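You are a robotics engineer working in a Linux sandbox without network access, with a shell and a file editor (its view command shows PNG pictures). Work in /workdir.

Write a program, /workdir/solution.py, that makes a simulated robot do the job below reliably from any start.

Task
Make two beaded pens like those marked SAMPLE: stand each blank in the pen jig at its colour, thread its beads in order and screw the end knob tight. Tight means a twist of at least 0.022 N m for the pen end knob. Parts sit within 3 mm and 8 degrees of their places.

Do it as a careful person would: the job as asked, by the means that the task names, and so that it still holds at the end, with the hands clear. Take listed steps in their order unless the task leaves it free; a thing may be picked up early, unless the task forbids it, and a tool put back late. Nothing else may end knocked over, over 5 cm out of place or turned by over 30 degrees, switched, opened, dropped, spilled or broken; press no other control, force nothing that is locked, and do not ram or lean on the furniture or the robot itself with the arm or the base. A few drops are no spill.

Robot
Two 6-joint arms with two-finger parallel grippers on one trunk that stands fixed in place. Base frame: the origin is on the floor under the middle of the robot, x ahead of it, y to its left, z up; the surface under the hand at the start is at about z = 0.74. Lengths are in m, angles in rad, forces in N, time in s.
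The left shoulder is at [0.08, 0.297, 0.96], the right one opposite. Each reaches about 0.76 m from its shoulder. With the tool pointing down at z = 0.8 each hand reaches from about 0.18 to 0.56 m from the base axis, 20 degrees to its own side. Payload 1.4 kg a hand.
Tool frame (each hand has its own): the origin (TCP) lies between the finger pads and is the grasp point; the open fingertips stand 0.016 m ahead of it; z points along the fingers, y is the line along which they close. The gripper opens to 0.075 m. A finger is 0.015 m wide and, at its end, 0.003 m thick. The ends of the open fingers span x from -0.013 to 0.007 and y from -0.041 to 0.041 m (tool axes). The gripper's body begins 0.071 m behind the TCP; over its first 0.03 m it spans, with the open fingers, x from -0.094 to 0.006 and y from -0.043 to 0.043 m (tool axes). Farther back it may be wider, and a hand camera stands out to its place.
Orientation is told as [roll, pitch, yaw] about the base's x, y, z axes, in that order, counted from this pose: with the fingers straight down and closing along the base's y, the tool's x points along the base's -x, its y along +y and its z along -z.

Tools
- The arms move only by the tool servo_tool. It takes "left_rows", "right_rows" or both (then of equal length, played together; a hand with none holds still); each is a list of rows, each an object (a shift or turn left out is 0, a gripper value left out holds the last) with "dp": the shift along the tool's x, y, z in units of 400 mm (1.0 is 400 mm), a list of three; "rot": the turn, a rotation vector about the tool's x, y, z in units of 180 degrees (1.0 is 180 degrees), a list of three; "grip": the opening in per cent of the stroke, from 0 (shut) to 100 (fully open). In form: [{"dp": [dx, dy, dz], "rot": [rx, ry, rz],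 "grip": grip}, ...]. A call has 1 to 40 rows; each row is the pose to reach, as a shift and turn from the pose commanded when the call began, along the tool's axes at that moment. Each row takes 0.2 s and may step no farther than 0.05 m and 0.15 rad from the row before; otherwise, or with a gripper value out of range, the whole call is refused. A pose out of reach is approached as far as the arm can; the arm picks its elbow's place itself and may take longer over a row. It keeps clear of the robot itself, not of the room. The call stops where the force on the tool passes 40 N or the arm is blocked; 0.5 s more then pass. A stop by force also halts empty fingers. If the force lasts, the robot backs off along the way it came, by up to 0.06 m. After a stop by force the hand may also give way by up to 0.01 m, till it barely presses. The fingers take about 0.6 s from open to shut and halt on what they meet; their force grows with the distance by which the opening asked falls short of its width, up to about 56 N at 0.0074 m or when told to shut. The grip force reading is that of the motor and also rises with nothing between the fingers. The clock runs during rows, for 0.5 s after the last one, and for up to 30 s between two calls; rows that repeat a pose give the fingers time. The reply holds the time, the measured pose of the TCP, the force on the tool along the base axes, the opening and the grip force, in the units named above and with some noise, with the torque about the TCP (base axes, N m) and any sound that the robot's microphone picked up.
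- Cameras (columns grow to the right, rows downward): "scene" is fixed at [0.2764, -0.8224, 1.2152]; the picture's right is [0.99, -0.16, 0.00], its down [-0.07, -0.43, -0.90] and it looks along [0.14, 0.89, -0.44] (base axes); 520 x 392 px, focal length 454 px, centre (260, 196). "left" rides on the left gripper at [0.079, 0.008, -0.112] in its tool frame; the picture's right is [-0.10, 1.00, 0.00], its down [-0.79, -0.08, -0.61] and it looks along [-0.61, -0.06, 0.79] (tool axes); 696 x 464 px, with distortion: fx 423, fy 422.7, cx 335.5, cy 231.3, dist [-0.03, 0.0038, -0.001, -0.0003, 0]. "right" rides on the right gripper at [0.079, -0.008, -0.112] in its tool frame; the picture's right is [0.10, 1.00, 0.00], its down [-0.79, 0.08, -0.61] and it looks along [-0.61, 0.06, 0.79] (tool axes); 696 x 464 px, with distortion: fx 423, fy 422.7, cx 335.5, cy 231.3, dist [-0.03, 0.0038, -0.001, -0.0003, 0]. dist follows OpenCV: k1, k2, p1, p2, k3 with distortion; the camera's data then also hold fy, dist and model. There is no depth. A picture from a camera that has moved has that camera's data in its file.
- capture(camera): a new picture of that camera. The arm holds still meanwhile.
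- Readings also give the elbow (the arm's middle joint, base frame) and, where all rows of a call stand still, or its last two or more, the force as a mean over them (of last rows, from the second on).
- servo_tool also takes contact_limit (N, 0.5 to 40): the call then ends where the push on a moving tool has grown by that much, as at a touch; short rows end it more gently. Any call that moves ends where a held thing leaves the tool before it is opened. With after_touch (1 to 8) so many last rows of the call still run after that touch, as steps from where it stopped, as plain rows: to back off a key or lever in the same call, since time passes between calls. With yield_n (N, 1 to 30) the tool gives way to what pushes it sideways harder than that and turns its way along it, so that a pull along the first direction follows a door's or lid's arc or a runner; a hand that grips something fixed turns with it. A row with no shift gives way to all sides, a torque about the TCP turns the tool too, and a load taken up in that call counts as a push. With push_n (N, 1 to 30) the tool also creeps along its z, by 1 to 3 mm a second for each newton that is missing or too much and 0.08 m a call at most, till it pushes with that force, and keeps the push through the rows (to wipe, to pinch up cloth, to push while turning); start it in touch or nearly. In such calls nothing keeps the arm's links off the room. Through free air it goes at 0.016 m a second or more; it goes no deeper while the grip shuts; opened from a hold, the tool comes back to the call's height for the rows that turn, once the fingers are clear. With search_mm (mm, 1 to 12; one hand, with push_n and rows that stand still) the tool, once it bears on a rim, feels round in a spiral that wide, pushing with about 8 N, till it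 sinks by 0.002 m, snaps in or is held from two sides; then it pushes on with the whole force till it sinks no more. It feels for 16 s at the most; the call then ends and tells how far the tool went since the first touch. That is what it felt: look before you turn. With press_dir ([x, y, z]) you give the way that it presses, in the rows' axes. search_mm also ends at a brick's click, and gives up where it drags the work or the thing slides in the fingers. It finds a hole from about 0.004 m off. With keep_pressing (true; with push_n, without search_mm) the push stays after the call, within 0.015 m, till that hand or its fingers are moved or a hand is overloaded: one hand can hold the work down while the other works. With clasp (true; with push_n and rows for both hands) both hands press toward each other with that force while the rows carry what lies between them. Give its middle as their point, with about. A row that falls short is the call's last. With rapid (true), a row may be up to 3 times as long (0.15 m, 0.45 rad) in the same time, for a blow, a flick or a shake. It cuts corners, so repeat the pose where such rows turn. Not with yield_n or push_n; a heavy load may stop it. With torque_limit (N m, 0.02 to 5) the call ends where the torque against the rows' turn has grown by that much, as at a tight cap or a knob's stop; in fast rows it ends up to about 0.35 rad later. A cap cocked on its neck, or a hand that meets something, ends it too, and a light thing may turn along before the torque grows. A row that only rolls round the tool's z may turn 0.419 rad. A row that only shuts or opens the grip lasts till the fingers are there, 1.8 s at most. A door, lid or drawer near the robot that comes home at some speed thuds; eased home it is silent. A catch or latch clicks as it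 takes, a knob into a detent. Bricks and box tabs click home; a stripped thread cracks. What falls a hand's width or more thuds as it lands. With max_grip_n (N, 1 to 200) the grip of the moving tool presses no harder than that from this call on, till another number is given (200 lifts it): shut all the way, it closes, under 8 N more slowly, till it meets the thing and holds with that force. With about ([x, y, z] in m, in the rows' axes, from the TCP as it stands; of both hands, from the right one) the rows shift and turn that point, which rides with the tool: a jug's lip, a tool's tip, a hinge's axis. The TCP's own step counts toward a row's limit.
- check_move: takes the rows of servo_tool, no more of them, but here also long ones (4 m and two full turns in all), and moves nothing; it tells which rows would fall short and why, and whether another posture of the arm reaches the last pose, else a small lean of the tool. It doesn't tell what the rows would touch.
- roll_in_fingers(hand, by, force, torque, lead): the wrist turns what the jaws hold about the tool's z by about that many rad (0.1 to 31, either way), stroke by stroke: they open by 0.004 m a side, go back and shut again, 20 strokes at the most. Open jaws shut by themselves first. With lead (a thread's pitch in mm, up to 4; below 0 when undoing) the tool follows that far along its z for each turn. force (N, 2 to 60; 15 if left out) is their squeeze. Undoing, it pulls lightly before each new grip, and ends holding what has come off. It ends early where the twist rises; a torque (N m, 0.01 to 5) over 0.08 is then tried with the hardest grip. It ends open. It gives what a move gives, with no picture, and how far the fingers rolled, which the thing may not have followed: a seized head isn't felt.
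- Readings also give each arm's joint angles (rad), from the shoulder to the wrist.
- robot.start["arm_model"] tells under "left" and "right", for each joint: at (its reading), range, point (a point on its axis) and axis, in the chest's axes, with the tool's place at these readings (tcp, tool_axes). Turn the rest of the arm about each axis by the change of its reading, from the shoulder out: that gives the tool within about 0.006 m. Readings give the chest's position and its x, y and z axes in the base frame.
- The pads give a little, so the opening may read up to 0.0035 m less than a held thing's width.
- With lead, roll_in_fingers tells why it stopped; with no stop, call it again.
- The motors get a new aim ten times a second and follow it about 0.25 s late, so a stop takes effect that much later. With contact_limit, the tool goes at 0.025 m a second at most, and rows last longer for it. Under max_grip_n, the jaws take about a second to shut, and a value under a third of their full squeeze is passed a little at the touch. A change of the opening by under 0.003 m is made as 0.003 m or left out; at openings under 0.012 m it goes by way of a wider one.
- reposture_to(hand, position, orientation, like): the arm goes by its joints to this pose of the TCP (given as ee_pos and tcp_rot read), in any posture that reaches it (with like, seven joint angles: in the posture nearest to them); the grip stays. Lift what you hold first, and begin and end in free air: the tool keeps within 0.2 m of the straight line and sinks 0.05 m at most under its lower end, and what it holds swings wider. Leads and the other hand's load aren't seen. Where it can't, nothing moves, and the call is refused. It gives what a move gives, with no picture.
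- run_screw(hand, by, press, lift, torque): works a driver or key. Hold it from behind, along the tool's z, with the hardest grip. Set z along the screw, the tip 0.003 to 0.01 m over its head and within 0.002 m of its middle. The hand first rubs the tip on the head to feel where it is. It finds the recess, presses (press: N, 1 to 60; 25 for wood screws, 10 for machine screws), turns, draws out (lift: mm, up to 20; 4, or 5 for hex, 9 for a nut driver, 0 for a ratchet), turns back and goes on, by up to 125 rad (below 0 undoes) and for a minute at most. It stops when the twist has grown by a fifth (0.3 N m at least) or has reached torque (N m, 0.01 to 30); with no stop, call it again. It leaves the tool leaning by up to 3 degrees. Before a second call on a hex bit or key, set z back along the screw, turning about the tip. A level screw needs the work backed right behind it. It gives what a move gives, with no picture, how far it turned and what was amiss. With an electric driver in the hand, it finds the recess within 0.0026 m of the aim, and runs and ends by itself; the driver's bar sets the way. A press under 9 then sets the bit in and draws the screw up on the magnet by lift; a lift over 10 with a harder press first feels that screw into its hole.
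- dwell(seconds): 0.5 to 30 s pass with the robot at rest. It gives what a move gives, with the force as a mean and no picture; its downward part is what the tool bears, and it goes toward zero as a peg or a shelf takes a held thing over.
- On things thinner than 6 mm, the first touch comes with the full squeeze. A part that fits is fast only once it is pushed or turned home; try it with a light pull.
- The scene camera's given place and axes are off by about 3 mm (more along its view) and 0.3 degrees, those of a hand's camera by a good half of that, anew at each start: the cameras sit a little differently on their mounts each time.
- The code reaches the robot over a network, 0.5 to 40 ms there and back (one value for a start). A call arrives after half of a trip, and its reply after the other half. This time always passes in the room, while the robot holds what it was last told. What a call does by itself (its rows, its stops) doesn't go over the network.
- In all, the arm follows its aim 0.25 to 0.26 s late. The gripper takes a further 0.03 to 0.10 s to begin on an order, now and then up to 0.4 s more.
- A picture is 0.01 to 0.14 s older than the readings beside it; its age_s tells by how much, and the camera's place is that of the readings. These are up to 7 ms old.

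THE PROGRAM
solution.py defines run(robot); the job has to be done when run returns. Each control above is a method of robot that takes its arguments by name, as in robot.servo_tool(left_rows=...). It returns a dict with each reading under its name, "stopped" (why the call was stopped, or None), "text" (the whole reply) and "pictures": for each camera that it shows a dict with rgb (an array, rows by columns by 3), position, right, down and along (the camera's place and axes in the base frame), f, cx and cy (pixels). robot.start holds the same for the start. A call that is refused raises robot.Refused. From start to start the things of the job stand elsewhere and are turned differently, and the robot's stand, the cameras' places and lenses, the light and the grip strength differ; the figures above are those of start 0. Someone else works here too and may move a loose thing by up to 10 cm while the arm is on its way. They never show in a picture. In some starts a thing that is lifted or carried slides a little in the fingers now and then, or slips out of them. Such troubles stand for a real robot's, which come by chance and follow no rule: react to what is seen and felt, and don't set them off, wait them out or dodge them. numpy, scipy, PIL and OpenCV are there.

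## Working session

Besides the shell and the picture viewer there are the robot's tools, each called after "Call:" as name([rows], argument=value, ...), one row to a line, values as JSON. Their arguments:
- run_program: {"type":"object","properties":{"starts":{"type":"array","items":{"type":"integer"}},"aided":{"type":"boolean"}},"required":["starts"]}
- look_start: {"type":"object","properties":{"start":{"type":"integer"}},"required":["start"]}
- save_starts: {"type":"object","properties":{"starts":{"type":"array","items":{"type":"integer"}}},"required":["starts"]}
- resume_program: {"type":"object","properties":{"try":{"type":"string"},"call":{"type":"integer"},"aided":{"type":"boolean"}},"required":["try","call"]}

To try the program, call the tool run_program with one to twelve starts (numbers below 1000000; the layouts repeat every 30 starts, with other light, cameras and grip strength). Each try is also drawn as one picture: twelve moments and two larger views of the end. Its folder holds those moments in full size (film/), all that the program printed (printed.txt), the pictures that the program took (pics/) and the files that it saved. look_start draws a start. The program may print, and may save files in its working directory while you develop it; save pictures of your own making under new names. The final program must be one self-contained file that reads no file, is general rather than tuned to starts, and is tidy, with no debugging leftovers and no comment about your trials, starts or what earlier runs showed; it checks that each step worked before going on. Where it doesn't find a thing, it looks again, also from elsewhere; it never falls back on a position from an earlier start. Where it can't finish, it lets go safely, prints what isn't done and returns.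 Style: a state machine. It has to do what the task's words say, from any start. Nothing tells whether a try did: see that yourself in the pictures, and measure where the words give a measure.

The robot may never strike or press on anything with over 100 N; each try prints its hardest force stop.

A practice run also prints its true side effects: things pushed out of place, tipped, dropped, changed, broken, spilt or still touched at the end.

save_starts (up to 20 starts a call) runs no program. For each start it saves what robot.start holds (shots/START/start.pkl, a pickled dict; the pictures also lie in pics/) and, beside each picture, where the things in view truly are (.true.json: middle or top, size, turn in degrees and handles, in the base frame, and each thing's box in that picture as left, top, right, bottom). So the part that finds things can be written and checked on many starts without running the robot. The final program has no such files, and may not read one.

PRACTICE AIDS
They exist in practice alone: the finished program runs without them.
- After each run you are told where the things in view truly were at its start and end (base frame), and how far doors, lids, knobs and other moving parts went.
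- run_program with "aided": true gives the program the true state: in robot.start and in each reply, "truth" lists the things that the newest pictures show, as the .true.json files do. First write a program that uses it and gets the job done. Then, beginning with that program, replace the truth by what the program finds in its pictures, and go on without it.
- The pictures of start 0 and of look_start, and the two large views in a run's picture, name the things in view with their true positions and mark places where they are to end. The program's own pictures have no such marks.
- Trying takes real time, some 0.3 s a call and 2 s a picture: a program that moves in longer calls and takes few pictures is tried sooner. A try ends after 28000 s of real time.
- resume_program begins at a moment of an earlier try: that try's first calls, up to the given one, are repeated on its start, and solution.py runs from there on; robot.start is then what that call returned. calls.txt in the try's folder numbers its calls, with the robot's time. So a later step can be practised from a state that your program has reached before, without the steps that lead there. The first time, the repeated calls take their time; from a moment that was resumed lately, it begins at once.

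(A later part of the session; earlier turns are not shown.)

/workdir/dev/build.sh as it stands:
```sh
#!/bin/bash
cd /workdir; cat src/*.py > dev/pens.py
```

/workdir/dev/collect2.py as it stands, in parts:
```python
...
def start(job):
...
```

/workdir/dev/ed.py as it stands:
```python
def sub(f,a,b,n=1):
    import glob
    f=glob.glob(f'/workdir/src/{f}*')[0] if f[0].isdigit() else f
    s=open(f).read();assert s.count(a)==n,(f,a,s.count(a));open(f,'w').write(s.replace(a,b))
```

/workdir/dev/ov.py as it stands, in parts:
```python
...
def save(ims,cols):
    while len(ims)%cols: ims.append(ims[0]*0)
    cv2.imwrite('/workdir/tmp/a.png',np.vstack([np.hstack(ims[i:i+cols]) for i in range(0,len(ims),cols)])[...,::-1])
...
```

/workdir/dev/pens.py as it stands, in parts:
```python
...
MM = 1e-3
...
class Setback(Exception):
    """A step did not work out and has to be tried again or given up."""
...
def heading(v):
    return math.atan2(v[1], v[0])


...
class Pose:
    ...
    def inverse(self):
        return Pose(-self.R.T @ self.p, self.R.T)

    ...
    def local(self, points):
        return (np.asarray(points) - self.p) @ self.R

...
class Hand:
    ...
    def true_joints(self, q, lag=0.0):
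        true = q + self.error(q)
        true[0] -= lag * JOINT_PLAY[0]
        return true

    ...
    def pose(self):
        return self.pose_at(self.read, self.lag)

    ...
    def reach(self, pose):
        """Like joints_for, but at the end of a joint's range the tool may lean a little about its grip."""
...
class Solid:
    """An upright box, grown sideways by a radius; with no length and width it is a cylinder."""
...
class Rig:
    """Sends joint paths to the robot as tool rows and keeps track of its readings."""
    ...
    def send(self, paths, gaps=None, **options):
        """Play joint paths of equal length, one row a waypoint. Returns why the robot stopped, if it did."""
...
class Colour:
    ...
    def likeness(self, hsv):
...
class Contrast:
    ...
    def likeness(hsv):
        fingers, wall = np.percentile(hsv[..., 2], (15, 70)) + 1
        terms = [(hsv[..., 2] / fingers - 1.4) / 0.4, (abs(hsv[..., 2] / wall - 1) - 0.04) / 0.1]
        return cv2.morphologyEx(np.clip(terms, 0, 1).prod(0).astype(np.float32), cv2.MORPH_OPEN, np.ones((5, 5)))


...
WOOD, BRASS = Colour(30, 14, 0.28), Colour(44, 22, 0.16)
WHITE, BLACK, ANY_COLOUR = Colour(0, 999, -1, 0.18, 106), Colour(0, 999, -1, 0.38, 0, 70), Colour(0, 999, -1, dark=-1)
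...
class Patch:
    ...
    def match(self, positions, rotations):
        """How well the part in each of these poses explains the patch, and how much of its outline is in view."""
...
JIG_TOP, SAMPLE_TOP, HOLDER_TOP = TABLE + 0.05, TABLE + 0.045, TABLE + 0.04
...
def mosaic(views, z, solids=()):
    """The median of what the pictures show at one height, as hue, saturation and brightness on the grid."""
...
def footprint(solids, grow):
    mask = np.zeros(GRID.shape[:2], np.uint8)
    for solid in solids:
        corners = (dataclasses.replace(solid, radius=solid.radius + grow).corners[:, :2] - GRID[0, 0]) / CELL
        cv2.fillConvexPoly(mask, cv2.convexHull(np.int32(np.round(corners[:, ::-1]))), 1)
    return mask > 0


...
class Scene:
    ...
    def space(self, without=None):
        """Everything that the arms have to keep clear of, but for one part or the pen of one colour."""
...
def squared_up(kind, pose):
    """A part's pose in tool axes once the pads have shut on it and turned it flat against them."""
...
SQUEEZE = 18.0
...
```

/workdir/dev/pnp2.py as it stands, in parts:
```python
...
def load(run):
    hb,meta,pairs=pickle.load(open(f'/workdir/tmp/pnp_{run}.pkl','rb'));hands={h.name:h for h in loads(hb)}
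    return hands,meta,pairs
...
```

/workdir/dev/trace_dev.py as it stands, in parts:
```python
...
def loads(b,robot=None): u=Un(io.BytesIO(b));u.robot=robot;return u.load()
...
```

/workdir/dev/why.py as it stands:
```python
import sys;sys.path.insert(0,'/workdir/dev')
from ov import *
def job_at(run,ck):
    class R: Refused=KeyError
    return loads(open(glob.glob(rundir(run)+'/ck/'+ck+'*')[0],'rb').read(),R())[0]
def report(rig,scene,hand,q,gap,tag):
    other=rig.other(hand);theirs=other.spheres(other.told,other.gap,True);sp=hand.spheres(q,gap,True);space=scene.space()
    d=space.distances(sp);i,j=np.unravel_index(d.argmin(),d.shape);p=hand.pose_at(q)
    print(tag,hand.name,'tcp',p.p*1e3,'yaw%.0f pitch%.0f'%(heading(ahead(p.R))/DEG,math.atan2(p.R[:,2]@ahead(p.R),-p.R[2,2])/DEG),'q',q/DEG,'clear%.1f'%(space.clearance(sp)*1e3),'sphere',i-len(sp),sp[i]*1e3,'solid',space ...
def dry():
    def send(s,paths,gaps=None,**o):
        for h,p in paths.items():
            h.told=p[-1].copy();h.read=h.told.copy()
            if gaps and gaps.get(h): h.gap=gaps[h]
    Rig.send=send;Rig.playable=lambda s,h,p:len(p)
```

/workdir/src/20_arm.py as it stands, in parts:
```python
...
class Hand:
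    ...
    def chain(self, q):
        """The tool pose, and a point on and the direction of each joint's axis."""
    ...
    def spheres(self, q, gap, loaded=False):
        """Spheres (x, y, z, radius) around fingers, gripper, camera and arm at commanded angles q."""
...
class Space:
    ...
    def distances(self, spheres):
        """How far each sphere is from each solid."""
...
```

View /workdir/tmp/a.png

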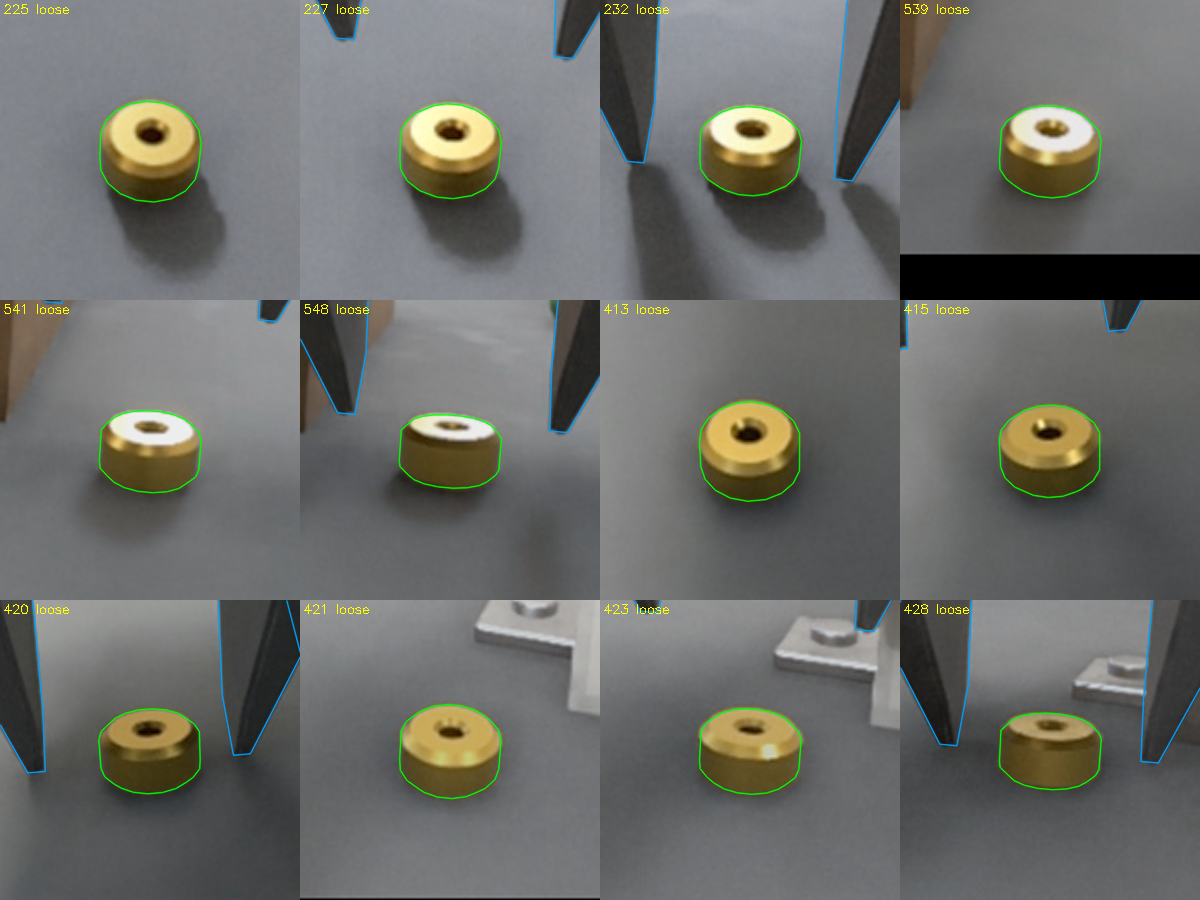

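```bash
cd /workdir; grep -l "leant" runs/0[345]*/log.txt | while read f; do echo $f; grep "leant" $f | awk '{print $2,$4,$5,$(NF-1)}' | tr '\n' ';' | cut -c1-300; echo; done; sed -n 1,135p src/20_arm.py
```

```text
runs/049_start51/log.txt
310 right forearm 20;543 right forearm 7;544 right forearm 10;545 right forearm 13;546 right forearm 13;549 right forearm 5;550 right forearm 7;551 right forearm 5;552 right forearm 5;

# ---------------------------------------------------------------- arm model

JOINT_LOW = np.array([-2.583, -1.536, 0.26, -1.536, 0.035, -2.059])
JOINT_HIGH = np.array([3.019, 2.059, 3.054, 1.536, 3.107, 2.059])
UPPER_ARM = 0.264
FOREARM = np.array([-0.06, 0.0, 0.245])
WRIST_LINK = 0.074
WRIST_TO_TCP = np.array([0.044, 0.0, 0.1663])
JOINT_SAG = np.array([0.0, 0.04, 0.04, 0.45, 0.55, 0.0]) * DEG      # per N m of gravity load
JOINT_PLAY = np.array([0.11, 0.0, 0.0, 0.09, 0.09, 0.0]) * DEG
CAMERA_TURN = {'left': [-0.49604, -0.54753, 1.60175], 'right': [-0.53352, -0.48400, 1.41570]}
FULL_GAP = 0.075
FINGER_TIP = 0.0153
GRIP = np.array([0.001, 0.0, 0.0095])       # where a held part sits between the pads
# Sections through a finger in tool axes: z, x of the back edge, x of the front edge, thickness.
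FINGER_SECTIONS = np.array([[FINGER_TIP, -0.0058, 0.006, 0.0028], [-0.011, -0.0262, 0.006, 0.0073],
                            [-0.035, -0.050, 0.007, 0.022], [-0.052, -0.094, 0.007, 0.035],
                            [-0.062, -0.094, 0.007, 0.035]])


def finger_corners(gap, sign, first=0, last=None):
    return np.array([[x, sign * (gap / 2 + y), z] for z, back, front, thick in FINGER_SECTIONS[first:last]
                     for x in (back, front) for y in (0, thick)])


def finger_spheres():
    """Spheres (x, y from the pad, z, radius) that fill one finger."""
    spheres = []
    for z in (0.0141, 0.0115, 0.0085, 0.005, 0.001, -0.0035, -0.009, -0.015, -0.022, -0.031, -0.042, -0.054):
        back, front, thick = (np.interp(-z, -FINGER_SECTIONS[:, 0], FINGER_SECTIONS[:, i]) for i in (1, 2, 3))
        radius = min(thick / 2, 0.009)
        count = math.ceil((front - back - 2 * radius) / (1.8 * radius)) + 1
        for x in np.linspace(back + radius, front - radius, count):
            spheres += [(x, y, z, radius) for y in {radius, thick - radius}]
    return np.array(spheres)


FINGER_SPHERES = finger_spheres()
BODY_SPHERES = np.array([(x, y, -0.075, 0.016) for x in (-0.08, -0.055, -0.03, -0.005) for y in (-0.035, 0, 0.035)]
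                        + [(-0.044, 0, z, 0.032) for z in (-0.11, -0.14, -0.17)]
                        + [(x, 0, -0.12, 0.01) for x in (0.0, 0.02, 0.04, 0.06)])


class Hand:
    """One arm: its kinematics, its calibration and what it was last told and last read."""

    def __init__(self, name, chest):
        self.name = name
        self.side = 1 if name == 'left' else -1
        self.base = np.array([0.06, 0.3 * self.side, 0.0]) + chest
        self.tool_at_zero = np.array([[1.0, 0, 0], [0, 0, -self.side], [0, self.side, 0]])
        self.mount = Pose(np.array([0.079, 0.0078 * self.side, -0.1124]), rot_exp(CAMERA_TURN[name]))
        self.offsets = np.zeros(6)      # true minus read zero of each joint
        self.shift = np.zeros(3)        # true minus read place of the whole arm
        self.gain = np.ones(3)          # takes the colour cast out of its camera's pictures
        self.lag = 0.0          # the side of its play on which the first joint rests
        self.told = None        # commanded joint angles
        self.adrift = False     # a stop has left the commanded angles in doubt
        self.read = None        # joint angles that the motors report
        self.gap = FULL_GAP
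        self.rest = self.solve(Pose(np.array([0.29, 0.33 * self.side, 1.0]), attitude(0, 0.3)))
        self.load = np.zeros((0, 4))    # spheres, in tool axes, around what the fingers hold

    def chain(self, q):
        """The tool pose, and a point on and the direction of each joint's axis."""
        plane = rot_z(-self.side * q[0])
        link = plane @ rot_y(q[1] + q[2] + q[3])
        shoulder = self.base + 0.02 * plane[:, 0]
        elbow = shoulder + plane @ rot_y(q[1])[:, 2] * UPPER_ARM
        knuckle = elbow + plane @ rot_y(q[1] + q[2]) @ FOREARM
        wrist = knuckle + link[:, 2] * WRIST_LINK
        flange = link @ rot_x(-self.side * q[4])
        R = flange @ rot_y(q[5]) @ self.tool_at_zero
        points = np.array([self.base, shoulder, elbow, knuckle, wrist, wrist])
        axes = np.array([-self.side * UP, *[plane[:, 1]] * 3, -self.side * link[:, 0], flange[:, 1]])
        return Pose(wrist + R @ WRIST_TO_TCP, R), points, axes

    def solve(self, pose):
        """Joint angles of the ideal arm for a tool pose; None out of reach."""
        wrist = pose.p - pose.R @ WRIST_TO_TCP - self.base
        azimuth = heading(wrist)
        R = rot_z(-azimuth) @ pose.R
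        yaw = math.acos(min(1.0, max(-1.0, -self.side * R[1, 2])))
        pitch = (math.atan2(R[0, 2], R[2, 2]) + 1) % (2 * math.pi) - 1
        out = math.hypot(wrist[0], wrist[1]) - 0.02 - WRIST_LINK * math.sin(pitch)
        high = wrist[2] - WRIST_LINK * math.cos(pitch)
        forearm = math.hypot(FOREARM[0], FOREARM[2])
        cosine = (out ** 2 + high ** 2 - UPPER_ARM ** 2 - forearm ** 2) / (2 * UPPER_ARM * forearm)
        if abs(cosine) > 1:
            return None
        bend = math.acos(cosine)
        shoulder = math.atan2(out, high) - math.atan2(forearm * math.sin(bend), UPPER_ARM + forearm * cosine)
        elbow = bend - math.atan2(FOREARM[0], FOREARM[2])
        rest = (rot_y(pitch) @ rot_x(-self.side * yaw)).T @ R @ self.tool_at_zero.T
        return np.array([-self.side * azimuth, shoulder, elbow, pitch - shoulder - elbow, yaw,
                         math.atan2(rest[0, 2], rest[0, 0])])

    def error(self, q):
        """True minus read joint angles: the zero offsets and the give under gravity."""
        tool, points, axes = self.chain(q)
        masses = np.array([1.3, 1.0, 0.45, 1.1])
        centres = np.array([points[1:3].mean(0), points[2:4].mean(0), points[3:5].mean(0),
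                            points[4] + 0.058 * tool.R[:, 2]])
        load = np.zeros(6)
        for j in range(1, 5):
            lever = masses[j - 1:] @ (centres[j - 1:] - points[j])
            load[j] = 9.81 * (axes[j, 1] * lever[0] - axes[j, 0] * lever[1])
        return self.offsets + JOINT_SAG * load + JOINT_PLAY * np.tanh(load / 0.05)

    def true_joints(self, q, lag=0.0):
        true = q + self.error(q)
        true[0] -= lag * JOINT_PLAY[0]
        return true

    def pose_at(self, q, lag=0.0):
        return self.chain(self.true_joints(q, lag))[0].shifted(self.shift)

    @property
    def pose(self):
        return self.pose_at(self.read, self.lag)

    @property
    def aim(self):
        return self.pose_at(self.told)

    def joints_for(self, pose, margin=0.03):
        """The joint angles to command so that the tool truly gets there; None out of reach."""
        q = self.solve(pose.shifted(-self.shift))
        if q is None:
            return None
        q = q - self.error(q)
        return q if self.freedom(q) > margin else None

    def reach(self, pose):
        """Like joints_for, but at the end of a joint's range the tool may lean a little about its grip."""
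```

```bash
cd /workdir; sed -n 135,235p src/20_arm.py; cat > tmp/t.py <<'E'
import sys;sys.path.insert(0,'/workdir/dev')
from why import *
j=job_at('049_start51','310_');h=j.rig.right
report(j.rig,j.scene,h,h.read,.03,'stop');print(h.chain(h.read)[1]*1e3)
sp=h.spheres(h.read,.03);d=j.scene.space().distances(sp)
for i in range(len(sp)):
    if sp[i,3]>.012: print(sp[i]*1e3,'%.0f'%(d[i].min()*1e3),d[i].argmin())
for i,s in enumerate(j.scene.space().solids):
    if s[1]<-.2 and s[0]>.45: print(i,s*1e3)
E
python tmp/t.py; ls runs/049_start51/film | head -20; ls shots | head -40 | tr '\n' ' '
```

```text
        """Like joints_for, but at the end of a joint's range the tool may lean a little about its grip."""
        q = self.joints_for(pose, 0.015)
        if q is not None:
            return q

        def miss(q):
            tool = self.pose_at(q)
            return np.r_[(tool.apply(GRIP) - pose.apply(GRIP)) / (0.3 * MM), rot_log(tool.R.T @ pose.R) / (8 * DEG)]

        bounds = JOINT_LOW + 0.015, JOINT_HIGH - 0.015
        guess = self.solve(pose)
        fit = least_squares(miss, np.clip(self.told if guess is None else guess, *bounds), bounds=bounds, max_nfev=60)
        if norm(fit.fun) > 1:
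            raise Setback(f'out of reach for the {self.name} hand')
        return fit.x

    @staticmethod
    def freedom(q):
        return min((q - JOINT_LOW).min(), (JOINT_HIGH - q).min())

    @staticmethod
    def strain(q):
        """How far the tool may be from where it is thought to be because the elbow is stretched."""
        return max(0.0, 55 - q[2] / DEG) * 0.6 * MM

    def tool_spheres(self, gap):
        fingers = [(FINGER_SPHERES + [0, gap / 2, 0, 0]) * [1, sign, 1, 1] for sign in (-1, 1)]
        camera = np.r_[self.mount.apply([0, 0, -0.012]), 0.018]
        return np.vstack([*fingers, BODY_SPHERES, camera])

    def spheres(self, q, gap, loaded=False):
        """Spheres (x, y, z, radius) around fingers, gripper, camera and arm at commanded angles q."""
        tool, points, axes = self.chain(self.true_joints(q))
        local = np.vstack([self.tool_spheres(gap), self.load[:loaded * len(self.load)]])
        motor = -self.side * axes[4]
        links = [(*(points[4] + d * motor), 0.037) for d in (0.045, 0.07)]
        for a, b, count, radius in ((4, 3, 3, 0.04), (3, 2, 8, 0.045), (2, 1, 6, 0.05)):
            links += [(*point, radius) for point in np.linspace(points[a], points[b], count)[1:]]
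        return np.vstack([np.c_[tool.apply(local[:, :3]), local[:, 3]], links]) + np.r_[self.shift, 0]


@dataclass
class Solid:
    """An upright box, grown sideways by a radius; with no length and width it is a cylinder."""
    x: float
    y: float
    low: float
    high: float
    radius: float = 0.0
    length: float = 0.0
    width: float = 0.0
    yaw: float = 0.0

    @classmethod
    def around(cls, points):
        (x, y), (length, width), degrees = cv2.minAreaRect(np.float32(points[:, :2]))
        return cls(x, y, points[:, 2].min(), points[:, 2].max(), 0.0, length, width, degrees * DEG)

    @property
    def frame(self):
        return Pose(np.array([self.x, self.y, (self.low + self.high) / 2]), rot_z(self.yaw))

    @property
    def halves(self):
        return np.array([self.length / 2 + self.radius, self.width / 2 + self.radius, (self.high - self.low) / 2])

    @property
    def corners(self):
        return self.frame.apply(np.array(list(itertools.product((-1, 1), repeat=3))) * self.halves)

    def may_hide(self, point, eye):
        """False where the point and the eye lie outside the same face."""
        a, b = self.frame.local([point, eye])
        return not ((np.minimum(abs(a), abs(b)) > self.halves) & (a * b > 0)).any()


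class Space:
    """The table and the solids on it."""

    def __init__(self, solids=()):
        rows = [(s.x, s.y, s.low, s.high, s.radius, s.length / 2, s.width / 2, s.yaw) for s in solids]
        self.solids = np.array(rows).reshape(-1, 8)

    def distances(self, spheres):
        """How far each sphere is from each solid."""
        x, y, low, high, radius, length, width, yaw = self.solids.T
        dx, dy, z = spheres[:, :1] - x, spheres[:, 1:2] - y, spheres[:, 2:3]
        along, across = abs(dx * np.cos(yaw) + dy * np.sin(yaw)) - length, abs(dy * np.cos(yaw) - dx * np.sin(yaw)) - width
        side = np.hypot(np.maximum(along, 0), np.maximum(across, 0)) + np.minimum(np.maximum(along, across), 0) - radius
        over = np.maximum(z - high, low - z)
        return np.hypot(np.maximum(side, 0), np.maximum(over, 0)) + np.minimum(np.maximum(side, over), 0) - spheres[:, 3:]

    def clearance(self, spheres, table=True):
        floor = (spheres[:, 2] - spheres[:, 3]).min() - TABLE if table else 1.0
        return min(floor, self.distances(spheres).min(initial=1.0))


def separation(a, b):
    """The smallest gap between two sets of spheres."""
    return (cdist(a[:, :3], b[:, :3]) - a[:, 3:] - b[:, 3]).min()

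stop right tcp [ 554.2 -120.1  773.4] yaw90 pitch45 q [ 11.6  58.1  69.5  37.4  47.1 -76.1] clear7.3 sphere -87 [ 536.  -110.4  788.     3. ] solid [ 496.4  -40.7  740.   790.     0.    65.    30.  1579.3] sep442.5
[[  60.  -300.   960. ]
 [  79.6 -296.   960. ]
 [ 299.1 -250.8 1099.6]
 [ 525.1 -204.3  997.7]
 [ 543.9 -200.4  926.2]
 [ 543.9 -200.4  926.2]]
[ 588.  -116.8  883.3   16. ] 55 0
[ 553.  -116.9  883.    16. ] 50 11
[ 518.  -117.1  882.6   16. ] 27 11
[ 588.3 -134.4  865.6   16. ] 44 0
[ 553.3 -134.6  865.2   16. ] 62 11
[ 518.3 -134.7  864.9   16. ] 43 11
[ 588.5 -152.   847.9   16. ] 35 0
[ 553.5 -152.2  847.5   16. ] 63 2
[ 518.5 -152.3  847.1   16. ] 57 10
[ 588.8 -169.6  830.1   16. ] 31 0
[ 553.8 -169.8  829.8   16. ] 62 4
[ 518.8 -169.9  829.4   16. ] 60 2
[ 553.2 -167.1  882.1   32. ] 51 0
[ 553.1 -188.4  903.2   32. ] 52 0
[ 553.  -209.7  924.4   32. ] 57 0
[ 561.1 -264.9  797.9   18. ] 40 29
[ 509.8 -215.9  912.6   37. ] 93 1
[ 485.8 -220.8  907.6   37. ] 105 11
[ 545.7 -208.6  958.    40. ] 61 0
[ 538.3 -210.1  994.2   40. ] 84 0
[ 506.3 -216.6 1009.4   45. ] 113 1
[ 474.3 -223.1 1024.6   45. ] 140 11
[ 442.3 -229.6 1039.8   45. ] 161 11
[ 410.3 -236.1 1055.    45. ] 185 11
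[ 378.3 -242.6 1070.2   45. ] 212 11
[ 346.2 -249.1 1085.4   45. ] 241 11
[ 314.2 -255.7 1100.6   45. ] 238 23
[ 270.  -264.7 1073.3   50. ] 188 23
[ 225.7 -273.7 1046.    50. ] 147 23
[ 181.4 -282.7 1018.7   50. ] 111 23
[ 137.1 -291.7  991.4   50. ] 83 23
[  92.9 -300.7  964.    50. ] 56 23
1 [ 649.4 -244.5  740.   925.    12.     0.     0.     0. ]
4 [ 648.6 -209.5  740.   785.     0.    65.    30.  1593.9]
5 [ 648.6 -209.5  740.   743.     0.    85.    10.  1593.9]
29 [ 575.3 -303.   738.8  748.8   10.2    0.     0.     0. ]
37 [ 463.4 -264.9  740.   748.     0.    90.    47.5 1547.9]
38 [ 461.3 -352.9  740.   752.     0.     2.    47.5 1547.9]
39 [ 508.8 -265.9  740.   752.     0.    90.     2.  1547.9]
00_0s.png
01_61s.png
02_101s.png
03_149s.png
04_211s.png
05_292s.png
06_407s.png
07_561s.png
08_780s.png
09_912s.png
10_1067s.png
11_1228s.png
0 1 10 11 12 13 14 15 16 17 18 19 2 20 21 22 23 24 25 26 27 28 29 3 4 5 6 7 8 9 
```

```bash
cd /workdir; sed -n 308,316p runs/049_start51/calls.txt | cut -c1-120; grep -n "" runs/049_start51/calls.txt | sed -n 544,548p | cut -c1-120; cat > solution.py <<'E'
def run(robot):
    robot.capture(camera='scene'); robot.capture(camera='left'); robot.capture(camera='right')
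    print(robot.start['text'][:600])
E
```

```text
308 381.8 s servo_tool
309 381.8 s capture
310 382.9 s servo_tool
311 384.8 s servo_tool
312 385.6 s reposture_to
313 386.1 s check_move
314 389.6 s servo_tool
315 389.6 s capture
316 389.9 s check_move
544:544 666.8 s servo_tool
545:545 668.1 s servo_tool
546:546 669.4 s servo_tool
547:547 670.8 s servo_tool
548:548 670.8 s capture
```

Call:
resume_program(try="049_start51", call=310)

```text
start 51: the program ran to its end; ended at 383 s after 3 calls; force stops 0; side effects: none; picture: runs/050_start51/film.png
truly, at the start (base frame, m): pink pen blank middle [0.635, 0.149, 0.827], turned -75.0 degrees; cream ball bead middle [0.51, -0.311, 0.756], turned -164.0 degrees; gold spacer bead middle [0.438, -0.333, 0.752], turned -91.0 degrees; red book bead middle [0.473, 0.21, 0.759], turned -89.0 degrees; gold spacer bead middle [0.554, -0.119, 0.744], turned 170.0 degrees; pink ball bead middle [0.432, 0.028, 0.748], turned 168.0 degrees; teal pen blank middle [0.619, 0.207, 0.827], turned -75.0 degrees; purple cube bead middle [0.473, 0.164, 0.755], turned -89.0 degrees; yellow daisy bead middle [0.577, -0.303, 0.745], turned -137.0 degrees; white barrel bead middle [0.434, -0.134, 0.75], turned 31.0 degrees; gold spacer bead middle [0.441, -0.241, 0.752], turned -91.0 degrees; green ball bead middle [0.587, 0.048, 0.748], turned 111.0 degrees; pen end knob middle [0.472, 0.256, 0.756], turned -89.0 degrees; pen end knob middle [0.405, 0.142, 0.756], turned -27.0 degrees; blue ball bead middle [0.424, 0.256, 0.756], turned -89.0 degrees; bead board middle [0.449, 0.187, 0.746], turned -89.0 degrees
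truly, at the end (base frame, m): pink pen blank middle [0.498, -0.005, 0.828], turned -110.0 degrees; cream ball bead middle [0.499, -0.005, 0.842], turned -165.0 degrees; gold spacer bead middle [0.438, -0.333, 0.752], turned -91.0 degrees; red book bead middle [0.497, -0.005, 0.869], turned -125.0 degrees; gold spacer bead middle [0.554, -0.119, 0.744], turned 170.0 degrees; pink ball bead middle [0.432, 0.028, 0.748], turned 168.0 degrees; teal pen blank middle [0.498, -0.075, 0.828], turned -65.0 degrees; purple cube bead middle [0.473, 0.164, 0.755], turned -89.0 degrees; yellow daisy bead middle [0.577, -0.303, 0.745], turned -137.0 degrees; white barrel bead middle [0.434, -0.134, 0.75], turned 31.0 degrees; gold spacer bead middle [0.498, -0.006, 0.854], turned -67.0 degrees; green ball bead middle [0.587, 0.048, 0.748], turned 111.0 degrees; pen end knob middle [0.472, 0.256, 0.756], turned -89.0 degrees; pen end knob middle [0.405, 0.142, 0.756], turned -27.0 degrees; bead board middle [0.463, -0.264, 0.746], turned -91.0 degrees; orange cube bead middle [0.439, -0.287, 0.755], turned -91.0 degrees
time: 382.9
left_ee_pos: [0.2882, 0.3293, 0.999]
left_tcp_rot: [0.0, -0.298, 0.0]
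left_contact_force: [0.5, 0.2, 0.0]
left_wrist_torque: [0.01, 0.02, -0.02]
left_finger_gap: 0.0328
left_grip_force: 0.0
left_joint angles: [-0.133, -0.265, 0.0, 1.97, 1.14, 1.532, -0.127]
left_elbow: [0.011, 0.293, 1.215]
right_ee_pos: [0.5558, -0.1142, 0.7778]
right_tcp_rot: [-0.131, -0.777, 1.688]
right_contact_force: [0.7, 0.0, 0.4]
right_wrist_torque: [-0.01, -0.01, 0.01]
right_finger_gap: 0.0302
right_grip_force: 0.0
right_joint angles: [0.202, 1.014, 0.0, 1.213, 0.653, 0.822, -1.328]
right_elbow: [0.2991, -
```

```bash
cd /workdir; ls runs/050_start51/pics | tail -8; python - <<'E'
import cv2,glob,numpy as np
f=sorted(glob.glob('/workdir/runs/050_start51/pics/*.png'))[-3:]
s=[cv2.imread(x) for x in f if 'scene' in x][0];s=cv2.resize(s,None,fx=2.4,fy=2.4,interpolation=cv2.INTER_CUBIC)
cv2.imwrite('/workdir/tmp/a.png',s)
E
```

```text
346_scene.json
346_scene.png
347_left.json
347_left.png
348_right.json
348_right.png
```

View /workdir/tmp/a.png

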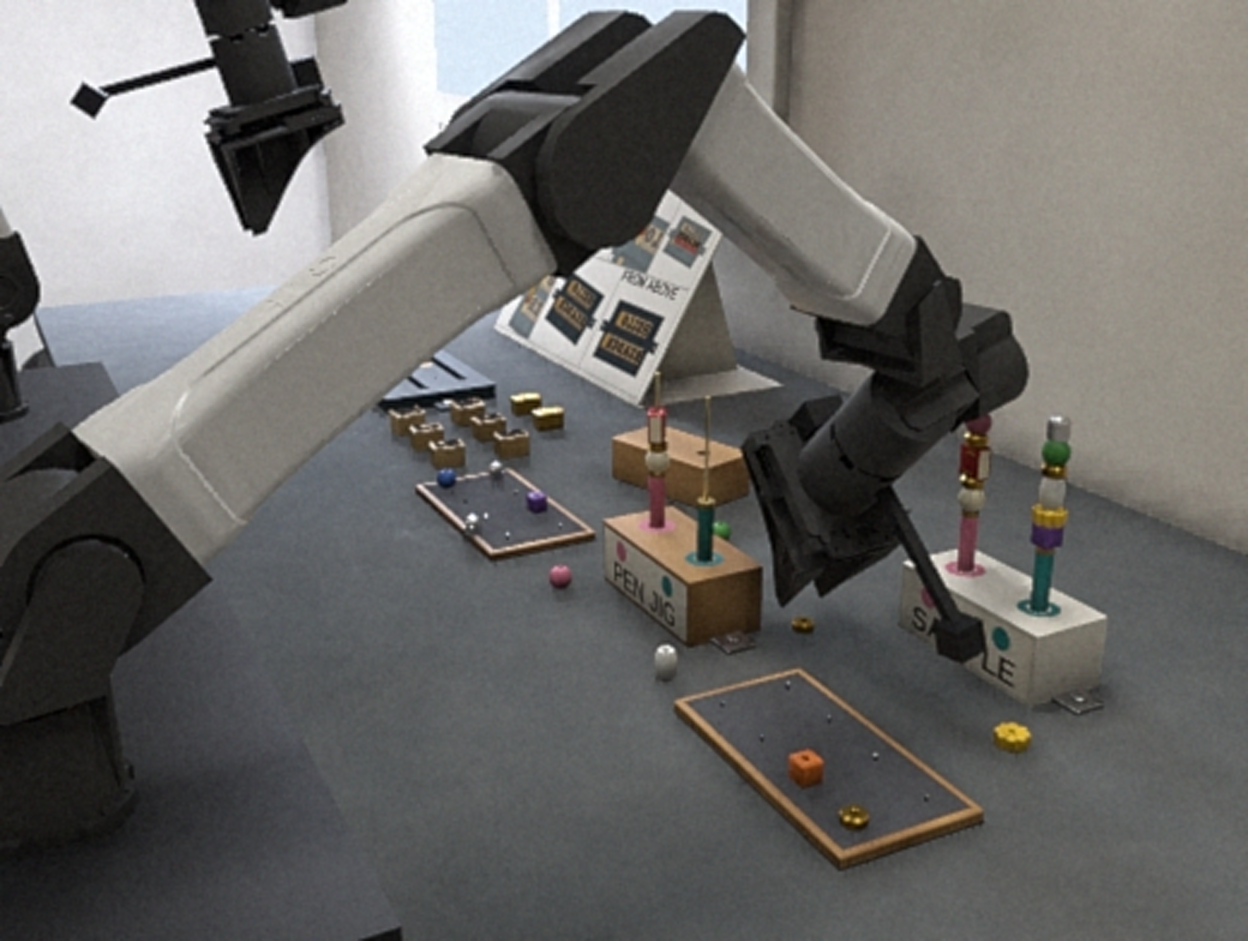

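```bash
cd /workdir; cat > tmp/t.py <<'E'
import sys;sys.path.insert(0,'/workdir/dev')
from why import *
import json
j=job_at('049_start51','310_');h=j.rig.right
def draw(f,hs,box,sc):
    c=json.load(open(f+'.json'));im=cv2.resize(cv2.imread(f+'.png'),None,fx=sc,fy=sc,interpolation=cv2.INTER_CUBIC);im=np.uint8(255*(im/255)**.55)
    R=np.array([c['right'],c['down'],c['along']])
    for h,q in hs:
      for s in h.spheres(q,h.gap):
        if s[3]<.009: continue
        l=R@(s[:3]-c['position']);p=(l[:2]/l[2]*c['f']+[c['cx'],c['cy']]+.5)*sc
        cv2.circle(im,tuple(np.int32(p).tolist()),int(s[3]/l[2]*c['f']*sc),(0,255,0),1)
      for s in h.chain(h.true_joints(q))[1]:
        l=R@(s[:3]-c['position']);p=(l[:2]/l[2]*c['f']+[c['cx'],c['cy']]+.5)*sc;cv2.circle(im,tuple(np.int32(p).tolist()),3,(0,0,255),-1)
    return im[int(box[1]*sc):int(box[3]*sc),int(box[0]*sc):int(box[2]*sc)]
a=draw('/workdir/runs/050_start51/pics/346_scene',[(h,h.read)],(290,70,470,290),4)
cv2.imwrite('/workdir/tmp/a.png',a);print(h.chain(h.read)[2].round(2).tolist())
E
rm tmp/a.png; python tmp/t.py
```

```text
[[0.0, 0.0, 1.0], [-0.2, 0.98, 0.0], [-0.2, 0.98, 0.0], [-0.2, 0.98, 0.0], [-0.95, -0.19, -0.26], [0.05, 0.71, -0.71]]
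```

View /workdir/tmp/a.png

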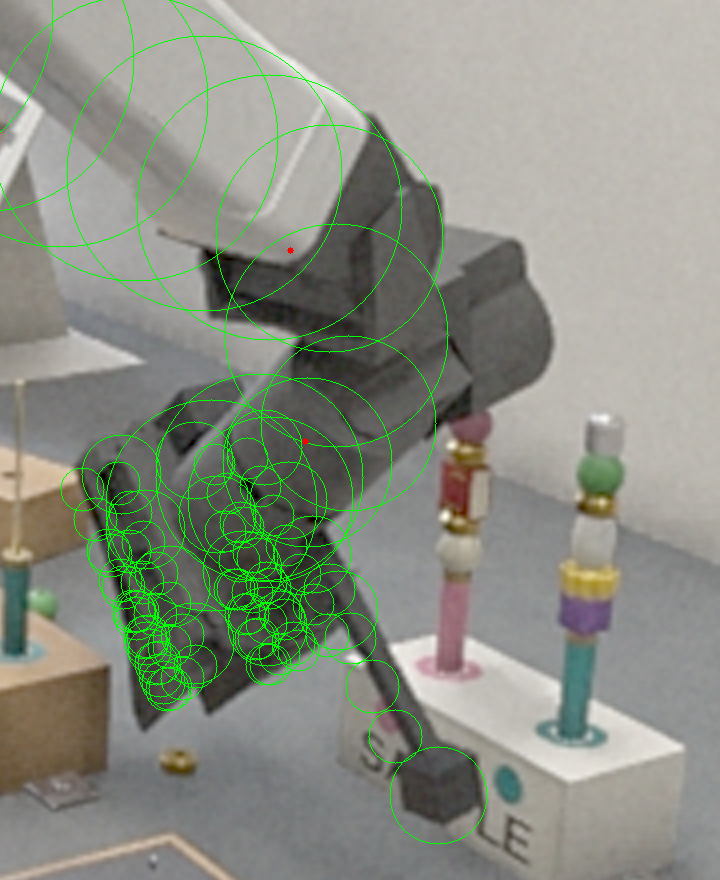

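```bash
cd /workdir; grep -n "motor" src_bak_038/20_arm.py; python - <<'E'
import sys;sys.path.insert(0,'/workdir/dev')
from ed import sub
sub('20','motor = -self.side * axes[4]','motor = self.side * axes[4]')
E
sh dev/build.sh; cat > tmp/t.py <<'E'
import sys;sys.path.insert(0,'/workdir/dev')
from why import *
import json
j=job_at('049_start51','310_');h=j.rig.right
def draw(f,hs,box,sc):
    c=json.load(open(f+'.json'));im=cv2.resize(cv2.imread(f+'.png'),None,fx=sc,fy=sc,interpolation=cv2.INTER_CUBIC);im=np.uint8(255*(im/255)**.55)
    R=np.array([c['right'],c['down'],c['along']])
    for h,q in hs:
      for s in h.spheres(q,h.gap):
        if s[3]<.0095: continue
        l=R@(s[:3]-c['position']);p=(l[:2]/l[2]*c['f']+[c['cx'],c['cy']]+.5)*sc
        if l[2]>.1: cv2.circle(im,tuple(np.int32(p).tolist()),int(s[3]/l[2]*c['f']*sc),(0,255,0),1)
    return im[int(box[1]*sc):int(box[3]*sc),int(box[0]*sc):int(box[2]*sc)]
a=draw('/workdir/runs/050_start51/pics/346_scene',[(h,h.read)],(290,70,470,290),3)
st=pickle.load(open('/workdir/shots/0/start.pkl','rb'))
class R: start=st
rig=Rig(R)
b=draw('/workdir/start0/pics/000_scene' if 0 else '/workdir/shots/0/pics/000_scene',[(x,x.read) for x in rig.hands],(100,0,400,220),3)
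cv2.imwrite('/workdir/tmp/a.png',np.hstack([a,b]))
E
rm tmp/a.png; python tmp/t.py
```

```text
59:        self.read = None        # joint angles that the motors report
169:        motor = -self.side * axes[4]
170:        links = [(*(points[4] + d * motor), 0.037) for d in (0.045, 0.07)]
```

View /workdir/tmp/a.png

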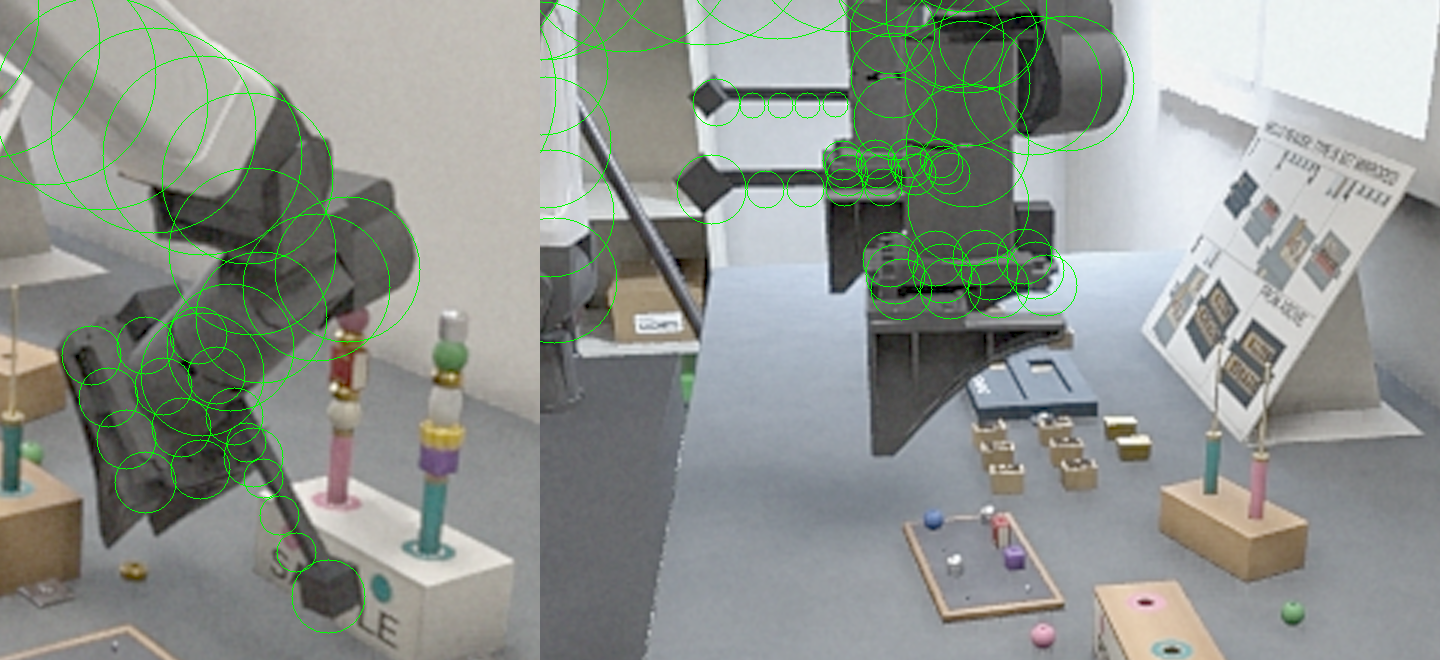

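```bash
cd /workdir; python - <<'E'
import sys;sys.path.insert(0,'/workdir/dev')
from ed import sub
sub('20','for d in (0.045, 0.07)]','for d in (0.045, 0.078)]')
E
cat > tmp/t.py <<'E'
import glob,re,numpy as np
np.set_printoptions(precision=2,suppress=True,linewidth=200)
R=[]
def parse(l):
    m=re.match(r'(\d+) (\w) (\d+) t\S+ grip \[(.*?)\] lag \[(.*?)\] dq \[(.*?)\] gap(\S+) F \[(.*?)\](.*)',l)
    return dict(c=int(m[1]),h=m[2],n=int(m[3]),p=np.array(m[4].split(),float),lag=np.array(m[5].split(),float),dq=np.array(m[6].split(','),float),gap=float(m[7]),F=np.array(m[8].split(','),float),o=m[9])
for d in sorted(glob.glob('/workdir/runs/0*')):
    if int(d.split('/')[-1][:3])<33: continue
    try: L=[parse(l) for l in open(d+'/moves.txt')]
    except: continue
    for i,l in enumerate(L):
        if "'max_grip_n': 18" in l['o'] and l['p'][2]<775 and i>6 and L[i-1]['h']==l['h']: R.append((d[14:],L[i-6:i],l))
print(len(R))
d=np.array([r[2]['p']-r[1][-1]['p'] for r in R]);lag=np.array([r[1][-1]['lag'] for r in R]);dq=np.array([r[1][-1]['dq'] for r in R]);ddq=np.array([r[2]['dq']-r[1][-1]['dq'] for r in R])
h=np.hypot(d[:,0],d[:,1]);print('horizontal slide pct',np.percentile(h,[50,75,90,95,99,100]),'dz',np.percentile(d[:,2],[1,10,50,90,99]))
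for j in range(6): print(j,'dq sd %.2f'%dq[:,j].std(),'mean %.2f'%dq[:,j].mean(),'slope',np.polyfit(dq[:,j],ddq[:,j],1),'res %.2f'%(ddq[:,j]-np.polyval(np.polyfit(dq[:,j],ddq[:,j],1),dq[:,j])).std(),'raw %.2f'%ddq[:,j].std())
for lo,hi in((-9,2),(2,3),(3,4),(4,5),(5,6),(6,8),(8,30)):
    k=(lag[:,2]>lo)&(lag[:,2]<=hi);print(lo,hi,k.sum(),'slide',np.percentile(h[k],[50,90,100]),'dz',np.percentile(d[k,2],[0,50,100]))
for k in np.argsort(-h)[:14]:
    r=R[k];print(r[0],r[2]['c'],'slide%.1f'%h[k],'gap',r[2]['gap'],'z',[x['p'][2] for x in r[1][-5:]].__repr__().replace('np.float64',''),'lag',[float(x['lag'][2]) for x in r[1][-5:]],'dq',r[1][-1]['dq'])
E
python tmp/t.py
```

```text
376
horizontal slide pct [0.92 1.37 1.89 2.41 4.39 7.64] dz [-3.73 -1.9  -0.4   0.3   0.63]
0 dq sd 0.15 mean -0.01 slope [-0.25 -0.01] res 0.09 raw 0.10
1 dq sd 0.36 mean -0.52 slope [-0.11  0.05] res 0.14 raw 0.14
2 dq sd 0.30 mean -0.02 slope [-0.28  0.01] res 0.23 raw 0.24
3 dq sd 0.50 mean 0.21 slope [-0.28 -0.15] res 0.34 raw 0.37
4 dq sd 0.22 mean 0.02 slope [-0.43 -0.03] res 0.20 raw 0.22
5 dq sd 0.19 mean 0.04 slope [-0.31 -0.  ] res 0.15 raw 0.16
-9 2 71 slide [0.81 1.48 2.35] dz [-2.6 -0.4  0.6]
2 3 78 slide [0.69 1.41 3.45] dz [-2.5  -0.55  0.7 ]
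3 4 74 slide [0.85 1.64 2.42] dz [-3.7 -0.3  0.8]
4 5 72 slide [0.89 1.55 2.9 ] dz [-4.  -0.8  0.6]
5 6 41 slide [1.21 2.14 3.31] dz [-3.9 -0.5  0.8]
6 8 20 slide [1.48 3.63 4.56] dz [-4.1 -0.1  0.9]
8 30 20 slide [2.17 6.88 7.64] dz [-3.5 -0.2  0.5]
049_start54 234 slide7.6 gap 0.0 z [(751.4), (751.2), (751.0), (750.7), (750.7)] lag [2.7, 4.6, 6.5, 7.3, 9.3] dq [ 0.03 -1.4  -0.58  2.7  -0.08  0.16]
035_start48 421 slide7.2 gap 0.0 z [(773.7), (754.8), (752.4), (752.3), (752.2)] lag [3.6, 5.3, 7.0, 9.1, 10.4] dq [-0.36 -1.3  -0.28  2.26 -0.02  0.16]
035_start35 429 slide6.8 gap 0.0 z [(767.2), (745.2), (744.8), (744.5), (744.4)] lag [1.6, 5.0, 8.5, 11.8, 13.9] dq [ 0.04 -2.06  0.12  1.92 -0.12 -0.02]
039_start63 325 slide4.6 gap 14.5 z [(757.4), (757.7), (757.6), (757.4), (757.2)] lag [1.5, 3.1, 4.5, 5.3, 6.7] dq [ 0.06 -1.53 -0.13  1.21 -0.04  0.32]
039_start78 423 slide4.3 gap 14.6 z [(772.0), (751.7), (751.6), (751.3), (751.2)] lag [1.4, 2.2, 3.8, 5.1, 6.8] dq [-0.14 -1.94 -0.59  2.21 -0.17 -0.01]
039_start78 586 slide4.0 gap 14.9 z [(751.7), (751.6), (751.6), (751.5), (751.3)] lag [2.5, 4.4, 6.3, 7.4, 9.5] dq [-0.07 -2.    0.03  1.51 -0.32 -0.16]
035_start33 821 slide4.0 gap 14.4 z [(766.9), (746.9), (746.5), (746.5), (746.5)] lag [2.1, 3.4, 5.7, 8.1, 9.6] dq [-0.14 -1.37 -0.01  1.23 -0.17 -0.23]
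049_start54 495 slide3.6 gap 14.7 z [(751.2), (751.4), (751.1), (751.2), (751.0)] lag [2.5, 4.8, 6.6, 7.9, 10.3] dq [ 0.12 -1.64 -0.31  1.84 -0.1   0.03]
039_start97 74 slide3.5 gap 16.8 z [(774.1), (751.5), (749.8), (748.0), (748.3)] lag [4.6, 4.0, 5.5, 5.6, 6.1] dq [ 0.03 -0.9   0.33  0.86 -0.03 -0.11]
049_start51 758 slide3.5 gap 16.8 z [(771.9), (748.9), (750.3), (746.5), (746.0)] lag [2.2, 1.7, 4.5, 3.2, 2.4] dq [ 0.25 -0.65  0.77 -0.27  0.15  0.22]
039_start78 729 slide3.3 gap 17.0 z [(800.1), (774.6), (753.6), (751.8), (751.7)] lag [-1.5, 1.3, 3.3, 4.1, 5.6] dq [ 0.16 -0.73 -0.36  0.85  0.35  0.06]
049_start55 682 slide3.3 gap 14.4 z [(759.5), (756.2), (757.2), (755.9), (755.8)] lag [5.4, 6.3, 9.0, 9.2, 10.9] dq [ 0.03 -1.46  0.86 -0.09 -0.02  0.15]
039_start61 208 slide2.9 gap 14.6 z [(779.5), (758.0), (758.0), (757.7), (757.7)] lag [2.0, 1.7, 3.0, 4.2, 5.6] dq [ 0.15 -1.13 -0.32  1.21  0.17  0.06]
035_start31 578 slide2.9 gap 14.7 z [(806.8), (779.2), (758.3), (758.3), (758.0)] lag [-0.6, 0.8, 1.7, 3.1, 4.1] dq [-0.07 -0.81 -0.28  0.91 -0.13  0.12]
```

```bash
cd /workdir; cat > tmp/e.py <<'E'
import sys;sys.path.insert(0,'/workdir/dev')
from ed import sub
sub('30','if attempt >= 2 and min(highs) > 0.003 and np.ptp(highs) < 0.0012:','if attempt >= 2 and min(highs) > 0.0015 and np.ptp(highs) < min(0.4 * min(highs), 0.0012):')
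sub('30','''    def grip(self, hand, gap, **options):
''','''    def relax(self, hand):
        """Command a hand to where it stands, so that it does not spring on when its fingers move."""
        self.send({hand: [hand.read.copy()]})

    def grip(self, hand, gap, **options):
''')
sub('80','''        rig.grip(hand, 0, max_grip_n=SQUEEZE)
        if abs(hand.gap + 0.8 * MM - grasp.width) > 0.0018:
            rig.grip(hand, grasp.gap)
            raise Setback(f'the fingers did not close on the {part.kind.name} as expected')
        scene.parts.remove(part)
        seat = squared_up(part.kind, hand.pose.inverse() @ part.pose)
''','''        rig.relax(hand)
        rig.grip(hand, 0, max_grip_n=SQUEEZE)
        seat = squared_up(part.kind, hand.pose.inverse() @ part.pose)
        outward = (hand.pose.local(part.pose.p) - hold.inverse().p)[::2].max() * (not part.kind.blank)
        if abs(hand.gap + 0.8 * MM - grasp.width) > 0.0018 or outward > 0.0045 + 0.0005 * self.setbacks[self.step]:
            rig.grip(hand, grasp.gap)
            raise Setback(f'the fingers did not close on the {part.kind.name} as expected')
        scene.parts.remove(part)
''')
sub('80','''        """Bring open fingers near a part for the best grasp that the arms may reach. Returns it and the shift that is left."""
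        rig = self.rig
        for grasp in itertools.islice(self.planner.grasps(part, self.name), 6):
''','''        """Bring open fingers near a part for the best grasp that the arms may reach; after setbacks, for another one.

        Returns the grasp and the shift that is left."""
        rig, grasps = self.rig, self.planner.grasps(part, self.name)
        tried = list(itertools.islice(grasps, int(self.setbacks[self.step] / 2)))
        for grasp in itertools.chain(itertools.islice(grasps, 6), tried):
''')
E
python tmp/e.py; sh dev/build.sh; cat > tmp/t.py <<'E'
import sys;sys.path.insert(0,'/workdir/dev')
from ov import *
ims=[]
for run,c,b in pickle.load(open('/workdir/tmp/firsts.pkl','rb')):
    if run[4:] in ('start49','start36','start54','start28'):
        (s,vs),k=loads(b);top=mosaic(vs,(JIG_TOP+SAMPLE_TOP)/2)
        for col,(a,b) in((WOOD,s.holes.values()),(WHITE,s.samples.values())):
            f=top[footprint([Solid(*((a+b)/2)[:2],0,0,0,.12,.05,heading(a-b))],0)];print(run,col.likeness(f).mean(),np.round(np.median(f,0),2).tolist())
        im=np.uint8(np.clip(cv2.cvtColor(np.float32(top),cv2.COLOR_HSV2RGB),0,255))[::-1,::-1]
        ims.append(cv2.resize(im[:200],None,fx=1.2,fy=1.2))
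save(ims,2)
E
rm tmp/a.png; python tmp/t.py
```

```text
049_start54 0.7320055 [30.559999465942383, 0.4099999964237213, 193.17999267578125]
049_start54 0.51569694 [32.060001373291016, 0.15000000596046448, 225.17999267578125]
043_start49 0.16741197 [48.189998626708984, 0.3100000023841858, 156.17999267578125]
043_start49 0.7696564 [180.0, 0.009999999776482582, 159.8800048828125]
043_start36 0.5049816 [40.220001220703125, 0.3799999952316284, 168.30999755859375]
043_start36 0.7869136 [180.0, 0.009999999776482582, 172.05999755859375]
027_start28 0.5137841 [37.349998474121094, 0.3499999940395355, 168.0800018310547]
027_start28 0.7937507 [180.0, 0.009999999776482582, 165.8800048828125]
```

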